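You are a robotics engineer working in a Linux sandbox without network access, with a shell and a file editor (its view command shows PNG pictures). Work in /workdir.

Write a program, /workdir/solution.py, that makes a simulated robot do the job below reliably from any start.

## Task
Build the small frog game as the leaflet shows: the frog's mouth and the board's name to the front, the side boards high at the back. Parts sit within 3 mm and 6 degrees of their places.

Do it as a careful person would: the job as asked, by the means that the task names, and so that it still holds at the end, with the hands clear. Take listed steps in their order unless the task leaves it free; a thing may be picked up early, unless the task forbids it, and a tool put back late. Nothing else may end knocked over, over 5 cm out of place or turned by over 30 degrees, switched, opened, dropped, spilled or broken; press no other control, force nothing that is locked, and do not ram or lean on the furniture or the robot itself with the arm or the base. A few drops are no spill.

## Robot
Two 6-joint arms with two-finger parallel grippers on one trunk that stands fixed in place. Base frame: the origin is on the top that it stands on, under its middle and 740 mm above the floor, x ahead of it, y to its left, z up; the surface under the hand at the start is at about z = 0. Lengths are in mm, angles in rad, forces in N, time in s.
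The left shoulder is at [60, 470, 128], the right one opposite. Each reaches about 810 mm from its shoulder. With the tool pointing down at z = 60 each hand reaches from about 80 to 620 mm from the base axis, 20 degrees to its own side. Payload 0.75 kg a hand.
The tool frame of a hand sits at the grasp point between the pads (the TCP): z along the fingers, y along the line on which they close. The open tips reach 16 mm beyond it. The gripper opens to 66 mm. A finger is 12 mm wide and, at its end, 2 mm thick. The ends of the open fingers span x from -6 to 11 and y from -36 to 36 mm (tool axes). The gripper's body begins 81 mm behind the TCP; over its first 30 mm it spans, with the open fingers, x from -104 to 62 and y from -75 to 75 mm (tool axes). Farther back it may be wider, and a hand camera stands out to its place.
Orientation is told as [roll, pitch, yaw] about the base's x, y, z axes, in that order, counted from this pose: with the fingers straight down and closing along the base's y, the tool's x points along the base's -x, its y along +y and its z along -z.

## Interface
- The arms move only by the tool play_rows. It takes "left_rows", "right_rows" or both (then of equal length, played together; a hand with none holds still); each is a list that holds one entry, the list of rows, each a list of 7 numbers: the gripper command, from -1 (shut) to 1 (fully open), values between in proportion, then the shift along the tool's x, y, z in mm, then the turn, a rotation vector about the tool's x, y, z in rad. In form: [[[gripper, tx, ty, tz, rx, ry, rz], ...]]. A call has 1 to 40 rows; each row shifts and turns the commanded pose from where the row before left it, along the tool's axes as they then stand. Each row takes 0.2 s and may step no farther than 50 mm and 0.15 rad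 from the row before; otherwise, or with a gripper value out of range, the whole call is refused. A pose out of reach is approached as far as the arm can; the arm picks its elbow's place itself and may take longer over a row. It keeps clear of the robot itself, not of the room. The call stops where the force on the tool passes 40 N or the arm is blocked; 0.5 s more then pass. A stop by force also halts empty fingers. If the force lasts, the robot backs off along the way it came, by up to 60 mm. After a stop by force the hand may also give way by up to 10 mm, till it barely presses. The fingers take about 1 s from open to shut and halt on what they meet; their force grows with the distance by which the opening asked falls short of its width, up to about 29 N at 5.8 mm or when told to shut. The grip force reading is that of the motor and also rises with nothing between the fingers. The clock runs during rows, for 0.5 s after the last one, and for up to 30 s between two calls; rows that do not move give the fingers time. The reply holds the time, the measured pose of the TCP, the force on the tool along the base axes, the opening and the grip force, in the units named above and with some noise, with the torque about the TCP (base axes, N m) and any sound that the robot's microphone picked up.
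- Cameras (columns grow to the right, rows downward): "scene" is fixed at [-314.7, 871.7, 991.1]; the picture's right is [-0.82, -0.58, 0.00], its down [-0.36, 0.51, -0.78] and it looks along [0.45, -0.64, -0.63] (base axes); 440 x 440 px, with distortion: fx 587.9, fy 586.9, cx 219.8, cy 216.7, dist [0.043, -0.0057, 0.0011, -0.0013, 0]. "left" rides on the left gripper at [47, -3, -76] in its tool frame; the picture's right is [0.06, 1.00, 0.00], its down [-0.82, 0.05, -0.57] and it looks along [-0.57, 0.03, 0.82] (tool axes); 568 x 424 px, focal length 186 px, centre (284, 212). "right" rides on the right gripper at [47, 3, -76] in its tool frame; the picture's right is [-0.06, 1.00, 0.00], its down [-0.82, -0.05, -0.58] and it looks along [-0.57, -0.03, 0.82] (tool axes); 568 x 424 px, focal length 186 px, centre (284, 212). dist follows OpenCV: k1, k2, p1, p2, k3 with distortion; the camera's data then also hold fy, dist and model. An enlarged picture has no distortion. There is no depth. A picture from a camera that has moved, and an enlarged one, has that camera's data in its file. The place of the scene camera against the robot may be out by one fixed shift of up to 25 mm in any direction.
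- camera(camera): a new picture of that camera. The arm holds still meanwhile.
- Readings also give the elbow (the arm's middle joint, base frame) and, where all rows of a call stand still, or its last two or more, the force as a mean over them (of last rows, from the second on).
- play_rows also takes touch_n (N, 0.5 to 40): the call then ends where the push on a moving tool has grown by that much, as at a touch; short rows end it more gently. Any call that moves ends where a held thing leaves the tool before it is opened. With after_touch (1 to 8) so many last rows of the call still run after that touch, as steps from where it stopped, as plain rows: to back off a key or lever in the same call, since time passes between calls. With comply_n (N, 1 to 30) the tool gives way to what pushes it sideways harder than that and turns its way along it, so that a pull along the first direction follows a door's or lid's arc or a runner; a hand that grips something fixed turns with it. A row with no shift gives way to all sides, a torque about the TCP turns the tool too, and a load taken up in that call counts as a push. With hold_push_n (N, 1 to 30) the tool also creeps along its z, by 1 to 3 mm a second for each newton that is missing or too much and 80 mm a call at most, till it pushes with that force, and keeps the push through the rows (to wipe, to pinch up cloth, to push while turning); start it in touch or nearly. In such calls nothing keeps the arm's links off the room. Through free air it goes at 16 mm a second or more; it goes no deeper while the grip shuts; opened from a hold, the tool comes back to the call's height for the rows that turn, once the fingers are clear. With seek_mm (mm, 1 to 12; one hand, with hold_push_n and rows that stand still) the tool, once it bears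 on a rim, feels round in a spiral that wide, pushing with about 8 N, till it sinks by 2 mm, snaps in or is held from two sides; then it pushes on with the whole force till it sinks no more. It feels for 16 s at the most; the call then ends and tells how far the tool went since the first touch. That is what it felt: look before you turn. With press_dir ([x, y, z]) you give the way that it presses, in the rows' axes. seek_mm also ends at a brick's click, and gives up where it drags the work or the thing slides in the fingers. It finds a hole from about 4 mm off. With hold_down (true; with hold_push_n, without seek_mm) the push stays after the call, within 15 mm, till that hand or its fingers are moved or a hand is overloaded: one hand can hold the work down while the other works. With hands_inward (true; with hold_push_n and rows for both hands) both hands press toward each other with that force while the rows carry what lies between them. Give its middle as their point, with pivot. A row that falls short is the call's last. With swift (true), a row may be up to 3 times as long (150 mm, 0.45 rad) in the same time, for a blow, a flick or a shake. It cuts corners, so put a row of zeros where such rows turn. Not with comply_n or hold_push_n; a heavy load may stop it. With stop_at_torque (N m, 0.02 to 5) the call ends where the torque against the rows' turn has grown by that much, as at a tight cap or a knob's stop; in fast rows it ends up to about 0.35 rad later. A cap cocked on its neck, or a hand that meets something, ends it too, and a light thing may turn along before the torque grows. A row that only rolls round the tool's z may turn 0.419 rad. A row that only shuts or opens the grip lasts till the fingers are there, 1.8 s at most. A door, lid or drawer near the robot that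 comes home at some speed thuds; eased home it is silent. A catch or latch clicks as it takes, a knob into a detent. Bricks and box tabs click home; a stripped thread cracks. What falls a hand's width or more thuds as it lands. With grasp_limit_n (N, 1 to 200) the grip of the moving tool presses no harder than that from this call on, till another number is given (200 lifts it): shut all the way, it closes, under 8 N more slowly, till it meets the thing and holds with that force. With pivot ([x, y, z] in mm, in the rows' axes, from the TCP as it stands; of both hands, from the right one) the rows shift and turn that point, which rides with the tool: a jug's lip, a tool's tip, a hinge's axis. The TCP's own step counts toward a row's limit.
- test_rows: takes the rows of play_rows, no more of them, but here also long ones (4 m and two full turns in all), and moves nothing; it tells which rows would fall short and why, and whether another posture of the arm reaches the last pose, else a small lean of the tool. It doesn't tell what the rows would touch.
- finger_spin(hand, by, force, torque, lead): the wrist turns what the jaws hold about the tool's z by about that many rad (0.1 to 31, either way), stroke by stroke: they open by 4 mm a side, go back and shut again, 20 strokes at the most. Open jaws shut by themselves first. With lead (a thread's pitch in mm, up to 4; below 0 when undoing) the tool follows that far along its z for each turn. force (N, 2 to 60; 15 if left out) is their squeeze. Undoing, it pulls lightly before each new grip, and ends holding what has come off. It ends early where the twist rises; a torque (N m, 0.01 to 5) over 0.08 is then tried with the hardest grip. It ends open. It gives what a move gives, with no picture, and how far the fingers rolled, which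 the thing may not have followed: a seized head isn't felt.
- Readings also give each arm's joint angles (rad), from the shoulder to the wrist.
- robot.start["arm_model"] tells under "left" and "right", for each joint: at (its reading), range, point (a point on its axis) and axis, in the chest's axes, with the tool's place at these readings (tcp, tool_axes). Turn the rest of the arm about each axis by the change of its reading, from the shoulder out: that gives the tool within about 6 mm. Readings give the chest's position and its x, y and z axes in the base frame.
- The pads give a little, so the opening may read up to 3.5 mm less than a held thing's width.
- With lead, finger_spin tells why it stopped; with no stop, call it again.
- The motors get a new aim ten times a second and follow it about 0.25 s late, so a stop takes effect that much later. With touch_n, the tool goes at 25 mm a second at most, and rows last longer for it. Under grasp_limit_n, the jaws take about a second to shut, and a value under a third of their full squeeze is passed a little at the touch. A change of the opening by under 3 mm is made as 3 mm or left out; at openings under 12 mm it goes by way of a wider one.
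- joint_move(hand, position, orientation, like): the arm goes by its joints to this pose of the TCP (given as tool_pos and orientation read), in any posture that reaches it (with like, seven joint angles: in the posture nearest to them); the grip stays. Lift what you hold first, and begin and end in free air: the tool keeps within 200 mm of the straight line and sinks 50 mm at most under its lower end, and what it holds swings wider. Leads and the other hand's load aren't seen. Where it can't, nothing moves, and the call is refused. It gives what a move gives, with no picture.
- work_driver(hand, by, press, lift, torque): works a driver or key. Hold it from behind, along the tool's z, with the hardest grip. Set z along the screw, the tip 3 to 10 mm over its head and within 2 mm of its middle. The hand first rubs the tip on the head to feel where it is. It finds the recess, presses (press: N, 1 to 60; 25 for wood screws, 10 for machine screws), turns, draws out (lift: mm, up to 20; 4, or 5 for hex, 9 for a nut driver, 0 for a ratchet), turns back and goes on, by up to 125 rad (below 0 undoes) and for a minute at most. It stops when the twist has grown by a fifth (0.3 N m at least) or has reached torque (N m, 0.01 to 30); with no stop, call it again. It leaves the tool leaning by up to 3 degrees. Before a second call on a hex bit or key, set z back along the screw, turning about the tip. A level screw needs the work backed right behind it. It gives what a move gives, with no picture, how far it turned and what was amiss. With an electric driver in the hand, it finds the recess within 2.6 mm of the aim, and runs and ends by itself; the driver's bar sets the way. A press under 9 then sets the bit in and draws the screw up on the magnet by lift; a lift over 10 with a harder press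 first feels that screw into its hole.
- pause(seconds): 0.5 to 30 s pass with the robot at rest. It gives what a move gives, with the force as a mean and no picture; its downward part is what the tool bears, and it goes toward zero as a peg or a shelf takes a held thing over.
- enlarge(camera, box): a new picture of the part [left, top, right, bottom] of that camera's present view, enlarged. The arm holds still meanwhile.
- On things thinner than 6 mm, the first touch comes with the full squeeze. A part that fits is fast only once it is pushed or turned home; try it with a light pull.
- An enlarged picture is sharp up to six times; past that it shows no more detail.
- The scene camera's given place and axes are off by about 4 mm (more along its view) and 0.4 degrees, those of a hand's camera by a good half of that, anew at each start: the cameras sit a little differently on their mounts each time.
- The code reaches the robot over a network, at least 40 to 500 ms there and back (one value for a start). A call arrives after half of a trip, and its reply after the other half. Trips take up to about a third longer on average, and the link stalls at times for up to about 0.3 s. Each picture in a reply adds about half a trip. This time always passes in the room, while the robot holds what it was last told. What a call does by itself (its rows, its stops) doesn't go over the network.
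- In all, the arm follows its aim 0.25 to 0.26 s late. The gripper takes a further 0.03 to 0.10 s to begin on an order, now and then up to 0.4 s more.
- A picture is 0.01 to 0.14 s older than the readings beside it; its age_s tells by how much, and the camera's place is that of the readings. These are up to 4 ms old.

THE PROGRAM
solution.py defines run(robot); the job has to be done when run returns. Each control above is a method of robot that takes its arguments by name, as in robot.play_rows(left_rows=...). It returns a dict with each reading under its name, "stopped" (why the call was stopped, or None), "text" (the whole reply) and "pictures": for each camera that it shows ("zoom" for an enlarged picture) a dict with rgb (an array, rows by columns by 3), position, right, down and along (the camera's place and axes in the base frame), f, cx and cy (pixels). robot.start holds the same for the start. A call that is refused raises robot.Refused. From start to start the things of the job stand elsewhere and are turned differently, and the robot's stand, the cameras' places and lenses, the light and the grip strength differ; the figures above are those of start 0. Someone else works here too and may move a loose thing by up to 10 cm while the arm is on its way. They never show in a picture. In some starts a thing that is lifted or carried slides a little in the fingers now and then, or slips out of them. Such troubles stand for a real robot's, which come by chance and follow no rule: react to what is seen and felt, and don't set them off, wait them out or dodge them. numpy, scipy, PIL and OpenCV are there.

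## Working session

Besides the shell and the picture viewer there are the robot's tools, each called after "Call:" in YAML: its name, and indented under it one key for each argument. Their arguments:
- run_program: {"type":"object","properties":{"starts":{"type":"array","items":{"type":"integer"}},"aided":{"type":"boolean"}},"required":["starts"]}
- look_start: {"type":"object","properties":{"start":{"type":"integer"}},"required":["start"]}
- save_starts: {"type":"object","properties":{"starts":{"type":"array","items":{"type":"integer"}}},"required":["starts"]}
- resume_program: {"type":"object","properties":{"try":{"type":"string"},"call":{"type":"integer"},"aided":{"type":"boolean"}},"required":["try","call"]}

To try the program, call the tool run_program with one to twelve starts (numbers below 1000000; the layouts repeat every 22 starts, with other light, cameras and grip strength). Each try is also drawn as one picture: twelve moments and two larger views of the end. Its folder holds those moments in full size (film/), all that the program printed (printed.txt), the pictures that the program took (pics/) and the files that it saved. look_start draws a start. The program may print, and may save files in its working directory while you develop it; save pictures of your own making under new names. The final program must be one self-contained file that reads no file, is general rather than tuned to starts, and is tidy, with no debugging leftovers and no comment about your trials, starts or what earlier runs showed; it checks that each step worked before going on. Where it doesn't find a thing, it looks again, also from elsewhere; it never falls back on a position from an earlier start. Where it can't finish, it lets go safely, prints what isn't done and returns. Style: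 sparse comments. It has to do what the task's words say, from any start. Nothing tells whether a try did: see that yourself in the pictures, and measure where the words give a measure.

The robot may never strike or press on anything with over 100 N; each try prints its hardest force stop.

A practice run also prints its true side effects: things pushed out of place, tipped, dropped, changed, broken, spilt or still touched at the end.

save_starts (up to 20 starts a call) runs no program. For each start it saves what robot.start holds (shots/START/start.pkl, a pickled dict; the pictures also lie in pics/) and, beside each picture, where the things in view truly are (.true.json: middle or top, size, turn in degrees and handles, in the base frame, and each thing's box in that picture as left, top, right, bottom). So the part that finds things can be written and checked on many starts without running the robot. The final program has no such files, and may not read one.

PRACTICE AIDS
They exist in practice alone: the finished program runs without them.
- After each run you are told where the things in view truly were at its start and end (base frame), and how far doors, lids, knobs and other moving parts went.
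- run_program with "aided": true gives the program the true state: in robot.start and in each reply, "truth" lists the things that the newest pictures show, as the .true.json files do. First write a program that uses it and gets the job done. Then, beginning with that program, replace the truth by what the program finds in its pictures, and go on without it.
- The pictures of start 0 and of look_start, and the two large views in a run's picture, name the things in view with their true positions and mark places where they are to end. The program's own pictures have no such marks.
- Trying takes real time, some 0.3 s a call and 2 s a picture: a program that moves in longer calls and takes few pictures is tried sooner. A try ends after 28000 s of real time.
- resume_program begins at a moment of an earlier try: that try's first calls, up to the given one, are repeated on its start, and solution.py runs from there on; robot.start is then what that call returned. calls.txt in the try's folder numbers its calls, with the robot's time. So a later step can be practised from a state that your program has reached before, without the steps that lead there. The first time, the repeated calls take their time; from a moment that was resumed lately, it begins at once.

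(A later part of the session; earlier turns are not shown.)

```bash
cd /workdir; cat src/f_plan.py
```

```text
# ---------------------------------------------------------------- planning

APPROACH, HOVER = 70.0, 30.0
AIM = turn(-7 * DEG * EY) @ EZ
WAY_COST = np.array([1.0, 1.0, 1.0, 0.5, 0.5, 0.35])
LOOKS = np.array([turn(EZ * a) @ turn(EY * tilt * DEG) @ turn(EZ * (roll - a)) @ DOWN
                  for tilt, n in ((0, 1), (14, 6), (28, 12), (42, 18), (56, 24), (68, 24))
                  for a in np.arange(n) * 2 * np.pi / n for roll in np.arange(16) * np.pi / 8])


class Thing:
    """Something in the room; it may ride on a carrier, which is an arm or the box."""

    def __init__(self, kind, T=None, carrier=None):
        self.kind, self.seat, self.grasp = kind, None, None
        self.put(T, carrier)

    def put(self, T, carrier=None):
        self.carrier = carrier
        self.local = T if carrier is None else inverse(carrier.T) @ T

    @property
    def T(self):
        return self.local if self.carrier is None else self.carrier.T @ self.local

    @property
    def width(self):
        return self.grasp.width

    @property
    def fallen(self):
        return lean_of(self.T) > 0.3 and not isinstance(self.carrier, Arm)

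    @property
    def grasps(self):
        return self.kind.rescues(self.T) if self.fallen else self.kind.grasps

    def moved(self, off):
        """Its pose after this small step about its middle."""
        middle = pose(p=self.kind.shape.middle)
        return self.T @ middle @ step(off) @ inverse(middle)

    @property
    def hold(self):
        return Route(0, self.carrier, Grasp(inverse(self.local), self.width, self.grasp.opening, firm=self.grasp.firm))


class Route:
    """An arm's grasp and the pose that it takes the part to: a seat, a stop on the way, or the taker's hand."""

    def __init__(self, cost, arm, grasp, goal=None, seat=None, taker=None):
        self.cost, self.arm, self.grasp, self.goal, self.seat, self.taker = cost, arm, grasp, goal, seat, taker


def cheapest(routes):
    return min((r for r in routes if r and r.cost < np.inf), key=lambda r: r.cost, default=None)


def on_tips(rest, grasp):
    """A part's resting pose, raised if the fingers that hold it would reach lower than it."""
    return shifted(rest, max(2 - apply(rest @ grasp.T, hand(FULL_OPEN).corners)[:, 2].min(), 0) * EZ)


class Planner:
    """Knows where things are, and finds grasps, stops on the way, viewpoints and free paths."""

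    def __init__(self, robot):
        self.arms = [Arm(robot, "left"), Arm(robot, "right")]
        self.box = Calibration(self.arms)
        self.fixed = [(POLE, np.eye(4))] + [(FOOT, flat(*arm.shoulder[:2])) for arm in self.arms]
        self.body = Room(self.fixed)
        self.things = [Thing(kind) for kind, seats in STEPS for _ in seats] + [Thing(BOX, self.box.T, self.box)]
        self.unseen, self.failures = [], []

    def partner(self, arm):
        return self.arms[arm is self.arms[0]]

    def nearest(self, point):
        return min(self.arms, key=lambda arm: np.linalg.norm(point - arm.shoulder))

    def load(self, arm):
        return next((t for t in self.things if t.carrier is arm), None)

    def known(self, *skip):
        return [t for t in self.things if t.local is not None and t not in skip]

    def loose(self):
        return [t for t in self.known() if t.kind.tint and t.seat is None]

    def room(self, *skip, extra=()):
        sides = [(BEYOND, flat(0, y)) for y in (0, -1780)]
        return Room([*self.fixed, *sides, *((t.kind.bulk, t.T) for t in self.known(*skip)), *self.unseen, *extra])

    @staticmethod
    def clearance(arm, room, T, width, cargo=None):
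        """cargo: a shape and its pose in the tool's frame."""
        (gripper, _), (_, fore), (_, upper) = arm.bodies(T, width)
        least = room.clearance(LINK, fore, room.clearance(gripper, T))
        least = min(least, LINK.distance(apply(inverse(upper) @ T, gripper.skin)).min() - 10, arm.leeway(T, gripper))
        if cargo:
            shape, C = cargo[0], T @ cargo[1]
            own = LINK.distance(apply(inverse(upper) @ C, shape.skin)).min()
            least = min(own, room.clearance(shape, C, least))
        return least

    def strain(self, arm, room, T, opening, rise, strict=True):
        """How awkward it is to come to the tool pose T, and to rise from it; infinite if it can't be done."""
        if T[2, 2] > -0.6:
            return np.inf
        poses = [T, shifted(T, rise * EZ), backed(T, APPROACH), backed(T, APPROACH / 2)]
        slack = min(arm.slack(P) for P in poses[:3])
        if slack < (0.17 if strict else 0.03):
            return np.inf
        least = 30
        for P in poses:
            least = min(least, self.clearance(arm, room, P, opening))
            if least < (3 if strict else 0.5):
                return np.inf
        grazing = max((T @ arm.mount)[2, 2] + 0.7, 0)
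        cramped = 50 - self.body.clearance(hand(FULL_OPEN), T, 50, table=False)
        failed = sum(each is arm and near(T, F, 20, 0.2) for each, F in self.failures)
        return (8 * max(0.5 - slack, 0) + 0.15 * max(12 - least, 0) + 6 * (1 + T[2, 2]) + 8 * grazing
                + 0.1 * cramped + 6 * failed)

    def holds(self, grasps, T, room, rise, strict, release=False):
        """The arms that can hold a part at T by one of these grasps."""
        routes = [Route(g.cost + self.strain(arm, room, T @ g.T, g.width + 12 if release else g.opening, rise, strict),
                        arm, g, T) for arm in self.arms for g in grasps]
        return sorted((r for r in routes if r.cost < np.inf), key=lambda r: r.cost)

    def onward(self, part, seats, holds, strict=True):
        """The best way on from one of these holds: to a seat, else to where another grasp can take over."""
        kind, room = part.kind, self.room(part)
        goals = [(self.box.T @ seat @ flat(0, 0, 0, 2 * np.pi * k / kind.turns), seat)
                 for seat in seats for k in range(kind.turns)]
        rise = kind.depth + HOVER
        routes = [Route(h.cost + self.strain(h.arm, room, goal @ h.grasp.T, h.grasp.width + 12, rise, strict),
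                        h.arm, h.grasp, goal, seat) for h in holds if h.grasp.firm for goal, seat in goals]
        best = cheapest(routes)
        if not holds or best and best.cost < 16:
            return best
        firm = [g for g in kind.grasps if g.firm]
        takers = sorted((r for goal, _ in goals for r in self.holds(firm, goal, room, rise, strict, True)), key=lambda r: r.cost)
        if kind in BOARDS:
            best = cheapest([best, self.handover(part, room, holds, takers, strict)])
            if best or strict or not takers:
                return best
            return self.handover(part, room, holds, [Route(g.cost, self.partner(takers[0].arm), g) for g in firm], strict)
        return cheapest([best, self.stopover(self.stops(part, room), room, holds, takers, strict)])

    def best_move(self, parts, seats):
        """One of these parts and its route to one of these seats, the seat farthest from the parts first."""
        held = {t: [t.hold] for t in parts if t.carrier in self.arms}
        shoulder = self.nearest(np.mean([t.T[:3, 3] for t in parts], axis=0)).shoulder
        for strict in (False,) if held else (True, False):
            holds = held or {t: self.holds(t.kind.grasps, t.T, self.room(t), 30, strict) for t in parts}
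            for seat in sorted(seats, key=lambda seat: -np.linalg.norm((self.box.T @ seat)[:3, 3] - shoulder)):
                moves = [(route, t) for t in holds if (route := self.onward(t, [seat], holds[t], strict))]
                if moves:
                    return min(moves, key=lambda move: move[0].cost)
        return None

    def next_move(self, kind, seats):
        """The route and the part to move next: one of this kind, or else one that is in its way."""
        loose = self.loose()
        held = [t for t in loose if t.carrier in self.arms]
        parts = [t for t in held or loose if t.kind is kind]
        ready = [t for t in parts if not t.fallen]
        if move := ready and self.best_move(ready, seats):
            return move
        for part in held or [t for t in parts if t.fallen]:
            if route := self.aside(part):
                return route, part
        pairs = [(part, other) for part in parts for other in loose if other is not part and not held]
        for part, other in sorted(pairs, key=lambda p: np.linalg.norm((p[0].T - p[1].T)[:3, 3]))[:4]:
            counts = [len(self.holds(part.grasps, part.T, self.room(part, t), 30, False)) for t in (other, None)]
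            if counts[0] > counts[1] and (route := self.aside(other)):
                return route, other
        return None

    def aside(self, part):
        """A route that stands a part up in a roomy place, or first lays it so that it can be stood up."""
        if part.kind in BOARDS:
            return None
        room, held, grasps = self.room(part), part.carrier in self.arms, part.grasps
        holds = [part.hold] if held else self.holds(grasps, part.T, room, 30, False)
        best = [g for g in grasps if not part.fallen or g.cost < min(other.cost for other in grasps) + 3]
        routes = []
        for h in [h for h in holds if held or h.grasp in best][:4]:
            stops = self.stops(part, room, 40, on_tips(part.kind.laid(h.grasp.T[:3, 2], SET_TILT), h.grasp))
            routes += [Route(h.cost + self.strain(h.arm, room, T @ h.grasp.T, h.grasp.width + 12, HOVER, False), h.arm, h.grasp, T)
                       for poses in itertools.islice(stops, 200) for T in poses
                       if held or part.fallen or not near(T, part.T, 100, np.pi)]
        if (route := cheapest(routes)) or not part.fallen:
            return route
        holds = sorted((Route(h.cost - h.grasp.cost, h.arm, h.grasp) for h in holds), key=lambda h: h.cost)
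        takers = [Route(g.cost, arm, g) for g in best for arm in self.arms]
        return self.stopover(self.stops(part, room, 40, part.kind.laid(-part.T[2, :3])), room, holds[:3], takers, False)

    def stops(self, part, room, gap=8, rest=np.eye(4)):
        """Free poses on the box's top and on the table where the part can rest, those between the arms first."""
        base, box, upright = part.kind.bulk.corners[part.kind.bulk.corners[:, 2] < 0.1], self.box.T, lean_of(rest) < 0.01
        turns = part.kind.turns if upright else 1
        spots = [apply(box, (x, y, 0)) for x in np.arange(-138, 139, 23) for y in np.arange(-112, 113, 22.4) if upright]
        spots += [np.array([x, y, 0.0]) for x in range(90, 500, 50) for y in range(-400, 401, 50)]
        for spot in sorted(spots, key=lambda p: np.hypot(0.3 * (p[0] - 170), p[1])):
            for yaw in np.arange(12 // turns) * np.pi / 6:
                T = flat(*spot, yaw) @ rest
                feet = apply(inverse(box) @ T, base)[:, :2]
                if spot[2] and ((np.abs(feet) > (152, 127)).any()
                                or np.linalg.norm(feet[:, None] - HOLES, axis=2).min() < 21):
                    continue
                if room.clearance(part.kind.bulk, shifted(T, 9 * EZ), gap + 1, table=False) > gap:
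                    yield [T @ flat(0, 0, 0, 2 * np.pi * k / turns) for k in range(turns)]

    def stopover(self, stops, room, holds, takers, strict):
        routes = []
        for poses in itertools.islice(stops, 400 if holds and takers else 0):
            bring = cheapest(Route(h.cost + self.strain(h.arm, room, T @ h.grasp.T, h.grasp.width + 12, HOVER, strict),
                                   h.arm, h.grasp, T) for h in holds[:8] for T in poses)
            if bring:
                bring.cost += 10 + min(t.cost + self.strain(t.arm, room, T @ t.grasp.T, t.grasp.opening, 30, strict)
                                       for t in takers[:16] for T in poses)
            if bring and bring.cost < np.inf:
                routes.append(bring)
                if len(routes) > 12:
                    break
        return cheapest(routes)

    def handover(self, part, room, holds, takers, strict):
        places = [flat(x, y, z, s * yaw * DEG) @ pose(turn(EY * pitch)) for z in (200, 240) for x in (200, 260, 320)
                  for y in (-60, 0, 60) for yaw in (90, 60, 120) for s in (1, -1)
                  for pitch in ((0, 0.4, -0.4) if part.carrier in self.arms else (0,))]
        places = [T for T in places if room.clearance(part.kind.bulk, T) > 25]
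        pairs = [(h, t) for h in holds for t in takers if h.arm is not t.arm]
        routes = []

        @functools.cache
        def strains(route):
            return np.array([self.strain(route.arm, room, T @ route.grasp.T, 30, 0, strict) for T in places])

        for h, t in sorted(pairs, key=lambda p: p[0].cost + p[1].cost):
            apart = min(Room([(hand(30), backed(h.grasp.T, a))]).clearance(hand(30), backed(t.grasp.T, b), table=False)
                        for a, b in ((0, 0), (0, APPROACH), (APPROACH, 0)))
            if apart < (25 if strict else 18):
                continue
            for T, cost in zip(places, strains(h) + strains(t)):
                if cost < np.inf and self.clearance(t.arm, Room(h.arm.bodies(T @ h.grasp.T, 30)), T @ t.grasp.T, 30) > 18:
                    routes.append(Route(10 + h.cost + t.cost + cost, h.arm, h.grasp, T, taker=t))
            if len(routes) > 20:
                break
        return cheapest(routes)

    def viewpoint(self, arm, target, distance, wish, subject=None):
        """A free tool pose whose camera has the target in plain sight ahead; wish gives each orientation's cost."""
        partner = self.partner(arm)
        room = self.room(extra=partner.bodies())
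        blockers = [(t.kind.bulk, t.T) for t in self.known(subject)] + partner.bodies()[1:]
        now, choices = arm.q, []
        for R, scale in itertools.product(LOOKS, (1, 1.25)):
            T = pose(R, target - R @ (arm.mount[:3, 3] + AIM * distance * scale))
            slack = arm.slack(T)
            if slack > 0.12:
                effort = np.abs(joints(arm.shoulder, T) - now) @ WAY_COST
                choices.append((wish(R) + 0.1 * effort + scale + max(0.4 - slack, 0), T))
        for _, T in sorted(choices, key=lambda c: c[0]):
            eye = apply(T, arm.mount[:3, 3])
            if not any(shape.hides(apply(inverse(W), [target]), apply(inverse(W), eye), 0)[0] for shape, W in blockers):
                if self.clearance(arm, room, T, FULL_OPEN) > 28:
                    return T
        return None

    def path(self, arm, goal):
        """Tool poses along straight lines in joint space, round the obstacles by way of raised poses."""
        load, shoulder = self.load(arm), arm.shoulder
        cargo = load and (load.kind.bulk, load.local)
        width = max(arm.width, arm.opening)
        room = self.room(load, extra=self.partner(arm).bodies())
        ends = [arm.T, goal]
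        leeway = [self.clearance(arm, room, T, width, cargo) - 1.5 for T in ends]
        nodes = [joints(shoulder, T) for T in ends]
        for T in ends:
            inward = unit((shoulder - T[:3, 3]) * (1, 1, 0))
            for up, pull in itertools.product((0, 40, 90, 150, 220), (0, 70, 160, -90)):
                q = joints(shoulder, shifted(T, up * EZ + pull * inward))
                nodes += [np.clip(q, JOINT_LOW + 0.1, JOINT_HIGH - 0.1)] if up or pull else []
        nodes += [np.array([swing, lift, 1.5, 0, 1.6, roll]) for swing in np.linspace(nodes[0][0], nodes[1][0], 3)
                  for lift in (-0.45, 0) for roll in np.linspace(nodes[0][5], nodes[1][5], 3)]
        nodes = np.array(nodes)

        def stretch(i, j, pace):
            change = nodes[j] - nodes[i]
            length = np.linalg.norm(np.diff([forward(shoulder, nodes[i] + change * t)[:3, 3]
                                             for t in (0, 0.5, 1)], axis=0), axis=1).sum()
            n = int(max(length / pace, np.abs(change).max() * 290 / pace)) + 1
            return [forward(shoulder, nodes[i] + change * t) for t in eased(n)]

        def free(T, wish):
            margin = min(wish, *(gap + wish / 72 * np.linalg.norm(T[:3, 3] - end[:3, 3]) for gap, end in zip(leeway, ends)))
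            return self.clearance(arm, room, T, width, cargo) > margin

        for wish in (28, 18, 11, 6)[not load:]:
            cost = np.abs(nodes[:, None] - nodes) @ WAY_COST + 0.25
            cost[:, [i for i in range(2, len(nodes)) if not free(forward(shoulder, nodes[i]), wish)]] = 0
            passed = set()
            for _ in range(150):
                before = dijkstra(cost, indices=0, return_predecessors=True)[1]
                if before[1] < 0:
                    break
                legs = [(before[1], 1)]
                while legs[0][0]:
                    legs.insert(0, (before[legs[0][0]], legs[0][0]))
                for leg in legs:
                    if leg not in passed and not all(free(T, wish) for T in stretch(*leg, wish)):
                        cost[leg] = 0
                        break
                    passed.add(leg)
                else:
                    return [T for leg in legs for T in stretch(*leg, 24 if load else 32)]
        raise Unreachable(f"no free way for the {arm.side} arm")
```

```bash
cd /workdir; cat src/g_sight.py src/h_survey.py
```

```text
# ---------------------------------------------------------------- sighting

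STANDING = spread(30, 30, 1.5, 0.012, 0.012, 0.3)
SLOTTED = spread(3, 10, 1.5, 0.012, 0.012, 0.05)
FALLEN = spread(30, 30, 4, 0.15, 0.15, 0.3)
SEATED = spread(4, 4, 5, 0.08, 0.08, 0.1)
GROOVED = spread(1, 1, 2, 0.01, 0.03, 0.01)
HELD = spread(8, 1.5, 8, 0.025, 0.12, 0.025)
UNTURNED = spread(8, 1.5, 8, 0.025, 0.005, 0.025)
TWISTED = spread(8, 8, 8, 0.15, 0.15, 0.05)
HALF_TURN = flat(0, 0, 0, np.pi)


def resting(T):
    """The doubt about a part that rests at T, in its own axes."""
    into = adjoint(pose(T[:3, :3].T))
    return into @ (STANDING if lean_of(T) < 0.03 else FALLEN) @ into.T


def right_way_up(views, kind, fit, others, margin):
    """A post looks much the same turned end over end; takes that pose if it fits better by the margin."""
    if kind is not POST:
        return fit
    T = fit.T @ pivoted(np.eye(4), turn(EY * np.pi), kind.shape.middle)
    other = refine(views, kind.shape, T, resting(T), others, (3, 2, 2), T)
    return other if other.share > fit.share + margin else fit


def shows_face(view, T):
    return abs(unit(apply(inverse(T), view.T[:3, 3]) - (0, 0, 50))[1]) > 0.17


def lettered(view, T, others):
    """The name board's pose, turned round if need be so that the lettering is on its -y face; None if unseen."""
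    eye = apply(inverse(T), view.T[:3, 3])
    face = apply(T, block(np.linspace(-80, 80, 33), [3 * np.sign(eye[1])], np.linspace(52, 74, 12)))
    seen = view.sees(face, others).reshape(33, 12)
    redness = sample(view.hues, view.project(face).reshape(33, 12, 2))[..., 1]
    strokes = np.abs(np.diff(redness, axis=0))[seen[1:] & seen[:-1]]
    if len(strokes) < 180 or not shows_face(view, T):
        return None
    gold = np.percentile(strokes, 70) > -0.17 * np.percentile(redness[seen], 20)
    return T if gold == (eye[1] < 0) else T @ HALF_TURN


class Watcher(Planner):
    """Moves the cameras about and measures the poses of things that are roughly known."""

    def travel(self, arm, goal):
        if arm.adrift:
            arm.anchor()
        arm.follow(self.path(arm, goal))
        self.box.leave(arm)
        if np.linalg.norm(difference(arm.T, goal)[:3]) > 25:
            raise Unreachable(f"the {arm.side} arm fell short")

    def visit(self, arm, goal):
        """Goes to a viewpoint if there is one and a way to it."""
        try:
            if goal is not None:
                self.travel(arm, goal)
        except Unreachable:
            return False
        return goal is not None

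    def rest(self, arm):
        if np.linalg.norm(difference(arm.T, arm.home)[:3]) > 30:
            self.travel(arm, arm.home)

    def blockers(self, subject, arm, margin=0):
        """What may hide the subject from this arm's camera, or from any other, with the margin to give it."""
        things = [(t.kind.bulk, t.T, margin + (t.kind not in (BOX, HOLDER))) for t in self.known(subject)]
        for each in self.arms:
            things += [each.in_view()] if each is arm else [(shape, T, margin + 3) for shape, T in each.bodies()]
        return things + [(shape, T, margin + 3) for shape, T in self.fixed]

    def sight_box(self, arm):
        """Measures the box against the arm; returns the picture, or None if the box isn't where it was."""
        view, doubt, T = arm.look(), self.box.doubt(arm), self.box.T
        sigma = np.sqrt(np.diag(doubt))
        guesses = [T]
        if sigma[3:].max() > 0.012:
            guesses = [pivoted(shifted(T, dz * EZ), turn(view.T[:3, 2] * a), view.T[:3, 3])
                       for a in (0, 0.04, -0.04, 0.08, -0.08) for dz in (0, 8, -8)]
        others = self.blockers(next(t for t in self.things if t.kind is BOX), arm)
        fit = search([view], BOX.shape, guesses, 9 * doubt + spread(2, 2, 2, 0.015, 0.015, 0.015), [others],
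                     min(8 + 3 * sigma[:3].max(), 65), keep=4 if len(guesses) == 1 else 8, grain=1.5)
        if fit.share < 0.55 or fit.count < 30:
            return None
        seen = inverse(view.T) @ fit.T
        if not self.box.update(arm, seen, fit.cov):
            self.box.put_box(T)
            if not self.box.update(arm, seen, fit.cov):
                return None
        return View(view.rgb, view.f, view.centre, arm.T @ arm.lens())

    def sight(self, arms, part, rounds, reach):
        """The best fit from these rounds of guesses, each with its doubt; a good one ends the search."""
        shape, best = part.kind.shape, Fit(part.T)
        views = [arm.look_at(apply(part.T, shape.corners), reach + 12).of_kind(part.kind) for arm in arms]
        others = [self.blockers(part, arm) for arm in arms]
        for guesses, doubt in rounds:
            fit = search(views, shape, guesses, doubt, others, reach, keep=4 if len(guesses) < 9 else 9)
            best = max(best, fit, key=lambda f: f.merit)
            if best.share > {BRIDGE: 0.85, NAME: 0.8, SIDE: 0.8}.get(part.kind, 0.68):
                break
        if best.count < 20 or views[0].fill(part.kind, best.T, others[0]) < 0.15:
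            return Fit(part.T)
        if part.kind is NAME and best.share > 0.6 and (T := lettered(views[0], best.T, others[0])) is not None:
            best.T = T
        return right_way_up(views, part.kind, best, others, 0.08)

    def sight_standing(self, arm, part):
        """Measures a part before it's taken. A board shows only its edge then, which tells little but its side."""
        T, slotted = part.T, part.kind in BOARDS and not part.fallen
        turns = [(0, 0.03, -0.03) * 3] if slotted else [(0, 0.12, -0.12), (0.25, -0.25, 0.4, -0.4)]
        rounds = [([pivoted(T, turn(EZ * a), apply(T, part.kind.shape.middle)) for a in each],
                   SLOTTED if slotted else resting(T)) for each in turns]
        fit = self.sight([arm], part, rounds, 10 if slotted else 16)
        seen = fit.share > {SIDE: 0.7, NAME: 0.5}.get(part.kind, 0.55)
        if seen:
            part.put(fit.T, part.carrier)
        return seen

    def sight_held(self, watcher, part):
        """Measures the part in the hand; it may have slid between the fingers, or turned about their line."""
        holder, board = part.carrier, part.kind in BOARDS
        pitch = np.clip(4 / part.kind.shape.radius, 0.03, 0.1)
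        turns = sorted(pitch * np.arange(-int(0.85 / pitch), int(0.85 / pitch) + 1), key=abs)
        down = holder.T[:3, :3] @ unit(holder.T[2, :3] * (-1, 0, -1))
        rounds = [[shifted(holder.T @ pose(turn(EY * a)) @ part.local, down * slide) for slide in slides for a in turns]
                  for slides in ((0,), (10, 20, 30, -10))]
        rounds += [[T @ HALF_TURN for T in rounds[0]]] if part.kind is SIDE else []
        into = adjoint(inverse(part.local))
        rounds = [(guesses, into @ HELD @ into.T) for guesses in rounds]
        if part.kind is BRIDGE:
            # Its arch looks much the same when turned, so a turn has to show clearly.
            rounds.insert(0, ([part.T], into @ UNTURNED @ into.T))
        if not board:
            middle = apply(part.T, part.kind.shape.middle)
            rounds.append(([shifted(pivoted(part.T, holder.T[:3, :3] @ turn((roll, a, 0)) @ holder.T[:3, :3].T, middle), down * slide)
                            for slide in (0, 10) for a in (0, 0.25, -0.25) for roll in (0.2, -0.2, 0.45, -0.45, 0.7, -0.7)],
                           into @ TWISTED @ into.T))
        fit = self.sight(list(dict.fromkeys([watcher, holder])), part, rounds, 25 if board else 18)
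        seen = fit.share > (0.6 if board else 0.5)
        if seen:
            part.put(fit.T, holder)
        return seen

    def tipped(self, watcher, board):
        """Tells whether an end of the held board has caught on something and stayed behind."""
        before = board.local
        if self.sight_held(watcher, board) and abs(board.T[2, 0]) > 0.1:
            return True
        board.local = before
        return False

    def face(self, arm, board):
        """Takes the arm's camera to where it sees a board's face, from above the box if it can."""
        T = board.T
        inward = T[:3, 1] * np.sign(T[:3, 1] @ (self.box.T - T)[:3, 3])

        def wish(R):
            across = R @ AIM @ inward
            return 6 * abs(abs(across) - 0.8) + 0.5 * (across > 0) + 3 * (1 - abs(R[:, 1] @ T[:3, 0]))

        goal = self.viewpoint(arm, apply(T, (0, 0, 25)), 270, wish, board)
        if goal is None:
            raise Trouble("no view of the board")
        self.travel(arm, goal)

    def calibrate(self, arm):
        """Sights the box from several sides and with the hand rolled, to learn the arm's errors."""
        side, sightings = np.sign(arm.shoulder[1]), []
        for roll, tilt, distance in ((0.9, 0, 250), (2.2, 0.2, 200), (-0.5, 0.35, 200), (1.2, 0.6, 230)):
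            outward = unit((self.box.T[:3, 3] - arm.shoulder) * (1, 1, 0))
            wish = turn(np.cross(outward, EZ) * tilt) @ turn(-EZ * side * roll) @ DOWN
            target = self.box.T[:3, 3] - 30 * outward
            goal = self.viewpoint(arm, target + 2 * EZ, distance,
                                  lambda R: 3 - np.trace(wish.T @ R) + 4 * max((R @ arm.mount[:3, 2])[2] + 0.7, 0))
            if self.visit(arm, goal) and (view := self.sight_box(arm)):
                sightings.append((view, self.blockers(None, arm)))
        self.rest(arm)
        if len(sightings) < 2:
            raise Trouble(f"the {arm.side} camera doesn't make out the box")
        return sightings

# ------------------------------------------------------------------ survey

SPOTS = block(range(-120, 700, 60), range(-540, 541, 60), (20,))
TILE = [142, 0, 426, 212]
LOW_THINGS = Shape([block((-100, 900), (-700, 700), (0, 125))], spacing=200)
FAR_THINGS = Shape([block((520, 900), (-330, 330), (0, 280))], spacing=200)


def sweep(view, others, kind, xs, ys, z, yaws, doubt):
    guesses = [flat(x, y, z, yaw) for x in xs for y in ys for yaw in yaws]
    return search([view], kind.shape, guesses, doubt, [others], 36, keep=12, grain=3)


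class Surveyor(Watcher):
    """Finds things whose places aren't known."""

    def __init__(self, robot):
        super().__init__(robot)
        self.lost, self.vain_scans, self.falls, self.hints = None, 0, False, []

    def lose(self, part):
        """Forgets where a part is, and with a board the others that share its holder."""
        self.lost, self.falls, self.hints = part.T[:3, 3], True, []
        for each in [part] + [t for t in self.loose() if t.kind in BOARDS and part.kind in BOARDS]:
            each.local = each.carrier = each.seat = None

    def floor(self, points):
        """The height of what lies under these points: the box's top or the table."""
        return BOX_TOP * (np.abs(apply(inverse(self.box.T), points)[..., :2]) < (160, 135)).all(axis=-1)

    def missing(self, kind=None):
        return [t for t in self.things if t.local is None and kind in (None, t.kind)]

    def overlook(self, arm, target, distance, wish, subject=None):
        if self.load(arm):
            return False
        partner = self.partner(arm)
        if np.linalg.norm((partner.T[:3, 3] - target)[:2]) < 400:
            self.rest(partner)
        return self.visit(arm, self.viewpoint(arm, np.array(target, float), distance, wish, subject))

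    def find_box(self):
        for x, arm in itertools.product((260, 380, 180), self.arms):
            if self.overlook(arm, (x, 0, 90), 340, lambda R: 3 * (1 + R[2, 2]) + R[0, 0]):
                view, others, doubt = arm.look(), [arm.in_view()], spread(60, 60, 15, 0.05, 0.05, 0.2)
                T = sweep(view, others, BOX, range(160, 461, 60), range(-120, 181, 60), BOX_TOP,
                          np.arange(48) * np.pi / 24, doubt).T
                fit = search([view], BOX.shape, [T, T @ HALF_TURN], doubt, [others], 15, grain=1.5)
                if fit.share > 0.6 and fit.count > 250:
                    self.box.put_box(fit.T)
                    if self.sight_box(arm):
                        return
        raise Trouble("the box isn't found")

    def find_leaflet(self, views, others):
        doubt, fits = spread(60, 60, 1, 0.003, 0.003, 0.2), []
        rough = [view.coarse(np.array([600, 0, 100]), 3) for view in views]
        for view, hiding in zip(views, others):
            T = sweep(view, hiding, LEAFLET, range(520, 761, 60), range(-120, 241, 60), 0,
                      np.arange(-120, -59, 7.5) * DEG, doubt).T
            fits.append(refine(rough, LEAFLET.shape, T, doubt, others, (8, 6, 4, 3, 2), T))
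        fit = max(fits, key=lambda f: f.merit, default=Fit(None))
        if fit.share > 0.5:
            self.things.append(Thing(LEAFLET, fit.T))
            self.unseen.pop()
        return fit.share > 0.5

    def survey(self):
        self.unseen = [(LOW_THINGS, np.eye(4)), (FAR_THINGS, np.eye(4))]
        for arm in self.arms:
            self.rest(arm)
        self.find_box()
        found = self.find_leaflet(*zip(*(sighting for arm in self.arms for sighting in self.calibrate(arm))))
        for y, arm in itertools.product((0, 120, -120), self.arms):
            if not found and self.overlook(arm, (560, y, 130), 300, lambda R: 6 * (1 - R @ AIM @ (0.75, 0, -0.66))):
                found = self.find_leaflet([arm.look()], [self.blockers(None, arm)])
        self.lost = self.box.T[:3, 3]

    def patches(self, view, others, tint, size):
        """The pixels round which this tint gathers where no known thing is, the strongest first."""
        box = self.box.T
        cover = view.silhouette(MARKS, box)
        for shape, T, _ in others:
            outline = cv2.dilate(view.silhouette(shape, T), np.ones((9, 9)))
            cover |= outline & ~cv2.erode(view.silhouette(BOX.shape, box), np.ones((7, 7))) if shape is BOX.bulk else outline
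        like = cv2.resize(view.likeness(tint) * (cover == 0), None, fx=0.25, fy=0.25, interpolation=cv2.INTER_AREA)
        like = cv2.GaussianBlur(like, (0, 0), size * view.f / view.T[2, 3] / 4, borderType=cv2.BORDER_CONSTANT)
        peaks = np.argwhere((like >= cv2.dilate(like, np.ones((7, 7)))) & (like > 0.14))
        return [p[::-1] * 4 + 1.5 for p in sorted(peaks, key=lambda p: -like[tuple(p)])[:8]]

    def identify(self, view, others, kind, pixel):
        """The best fit of a part round this pixel, on the box's top or on the table."""
        fits, board = [], kind in BOARDS
        for rest in kind.rests if self.falls or self.vain_scans else kind.rests[:1]:
            upright, middle = lean_of(rest) < 0.3, apply(rest, kind.shape.middle)
            floor = self.floor(view.onto(pixel, BOX_TOP + middle[2])) or 6 * (board and upright)
            x, y, _ = view.onto(pixel, floor + middle[2])
            if not (-190 < x < 760 and abs(y) < 580):
                continue
            yaws = np.arange(0, 360 / (kind.turns if upright else 1), 7.5 if board else 15) * DEG
            centred = shifted(rest, -middle * (1, 1, 0))
            guesses = [flat(x, y, floor, yaw) @ shifted(centred, dx * kind.shape.radius * EX)
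                       for yaw in yaws for dx in ((0, 0.5, -0.5) if kind.shape.radius > 50 else (0,))]
            fits.append(search([view.of_kind(kind)], kind.shape, guesses, resting(rest), [others],
                               40 if board else 20, keep=15 if board else 8, grain=1.5 if board else 0.7))
            if not upright and not board and fits[-1].share > 0.3:
                x, y, _ = apply(fits[-1].T, kind.shape.middle)
                level = flat(x, y, floor, yaw_of(fits[-1].T @ inverse(rest))) @ centred
                fits.append(search([view], kind.shape, [level], resting(rest), [others], 25))
        fit = max(fits, key=lambda f: f.merit, default=Fit(np.eye(4)))
        return right_way_up([view], kind, fit, [others], 0) if lean_of(fit.T) > 0.3 else fit

    def admit(self, view, others, kind, fit):
        """Takes a fit for a missing part if it's in full view, in a free place, and good or seen from two sides."""
        T, holders, fill = fit.T, [t for t in self.things if t.kind is HOLDER], view.fill(kind, fit.T, others)
        upper = kind.bulk.skin[apply(T, kind.bulk.skin)[:, 2] >= apply(T, kind.shape.middle)[2]]
        confirmed = any(k is kind and not near(eye, view.T, 40, np.pi) and near(T @ flat(0, 0, 0, 2 * np.pi * n / k.turns), F, 9, 0.25)
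                        for k, F, eye in self.hints for n in range(k.turns))
        self.hints.append((kind, T, view.T))
        if (not self.missing(kind) or fit.share < (0.8 if kind in BOARDS else 0.62) or fit.count < 100 or fill < 0.25
                or not (confirmed or fit.share > 0.74 and fit.share * fill > 0.55 and lean_of(T) < 0.3)
                or view.sees(apply(T, upper), others).mean() < 0.85):
            return False
        for other in self.known(*holders):
            gap = Room([(other.kind.bulk, other.T)]).clearance(kind.shape, T, table=False)
            if gap < (0 if kind in BOARDS and other.kind in BOARDS else -4):
                return False
        T = lettered(view, T, others) if kind is NAME else T
        if T is None or kind is SIDE and not shows_face(view, T):
            return False
        self.missing(kind)[0].put(T, self.box if apply(T, kind.shape.middle)[2] > BOX_TOP else None)
        if kind in BOARDS and lean_of(T) < 0.3 and T[2, 3] < 20:
            self.things.append(Thing(HOLDER, flat(T[0, 3], T[1, 3], 0, yaw_of(T))))
        return True

    def discover(self, arm, view):
        """Finds the missing parts in a picture; returns the poses of what is worth a closer look."""
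        for part in self.loose():
            if part.carrier not in self.arms:
                others = self.blockers(part, arm)
                if view.sees(apply(part.T, part.kind.bulk.skin), others).mean() > 0.7 and view.fill(part.kind, part.T, others) < 0.15:
                    part.local = part.carrier = None
        leads = []
        for kinds in ([SIDE], [FROG, NAME], [POST, WHEEL], [STAND, BRIDGE]):
            tried = []
            while any(self.missing(kind) for kind in kinds):
                others = self.blockers(None, arm)
                fresh = [p for p in self.patches(view, others, kinds[0].tint, 14)
                         if all(np.linalg.norm(p - q) > 18 for q in tried)]
                if not fresh or len(tried) > 10:
                    break
                tried.append(fresh[0])
                fits = [(self.identify(view, others, kind, fresh[0]), kind) for kind in kinds
                        if kind is not NAME or self.missing(NAME)]
                fit, kind = max(fits, key=lambda f: f[0].merit * view.fill(f[1], f[0].T, others) ** 0.5)
                if not self.admit(view, others, kind, fit) and fit.count > 40 and (
                        fit.share * view.fill(kind, fit.T, others) > (0.18 if self.vain_scans or fit.count > 180 else 0.27)):
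                    leads.append((fit.merit, kind, fit.T))
        return leads

    def close_look(self, kind, T, slant, subject=None):
        """Takes a camera over a part, tilted about the part's x; returns the arm, or None."""
        target = apply(T, kind.shape.middle)
        along = unit(T[:3, 0] * (1, 1, 0)) if abs(T[2, 0]) < 0.9 else EX
        sight = turn(along * slant) @ -EZ

        def wish(R):
            return 12 * (1 - R @ AIM @ sight) + 3 * (kind in BOARDS) * (1 - abs(R[:, 1] @ along))

        for arm in sorted(self.arms, key=lambda arm: np.linalg.norm(target - arm.shoulder)):
            if self.overlook(arm, target, 280 if kind in BOARDS else 200, wish, subject):
                return arm
        return None

    def scan(self):
        """Looks over the table, outward from where something was lost, till nothing is missing."""
        sight = unit(np.array([(0, 0, -1), (0.3, 0.15, -1), (-0.2, -0.3, -1)][self.vain_scans % 3]))
        todo = SPOTS[np.argsort(np.linalg.norm((SPOTS - self.lost)[:, :2], axis=1))]
        todo = todo[Room(self.fixed + [(t.kind.bulk, t.T) for t in self.known() if t.kind is LEAFLET]).distance(todo) > 15]
        todo[:, 2] += self.floor(todo)
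        leads, followed = [], []

        def visits(kind, T):
            return sum(k is kind and near(T, F, 35, np.pi) for k, F in followed)

        while self.missing():
            leads = [(merit, kind, T) for merit, kind, T in leads if self.missing(kind) and visits(kind, T) < 2
                     and not any(near(T, t.T, 22, np.pi) for t in self.known() if t.kind.tint)]
            if leads and len(followed) < 20:
                leads.sort(key=lambda lead: lead[0])
                _, kind, T = leads.pop()
                arm = self.close_look(kind, T, 0.35 * (-1) ** len(followed))
                followed.append((kind, T))
            elif len(todo):
                spot, todo = todo[0], todo[1:]
                arm = self.nearest(spot)
                arm = arm if self.overlook(arm, spot, 300, lambda R: 6 * (1 - R @ AIM @ sight)) else None
            else:
                self.lost, self.vain_scans = None, self.vain_scans + 1
                raise Trouble("not found: " + ", ".join(t.kind.name for t in self.missing()))
            if arm:
                view = arm.look(TILE)
                leads += self.discover(arm, view)
                todo = todo[~view.sees(todo, self.blockers(None, arm, 4), border=40)]
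        self.lost, self.vain_scans = None, 0
```

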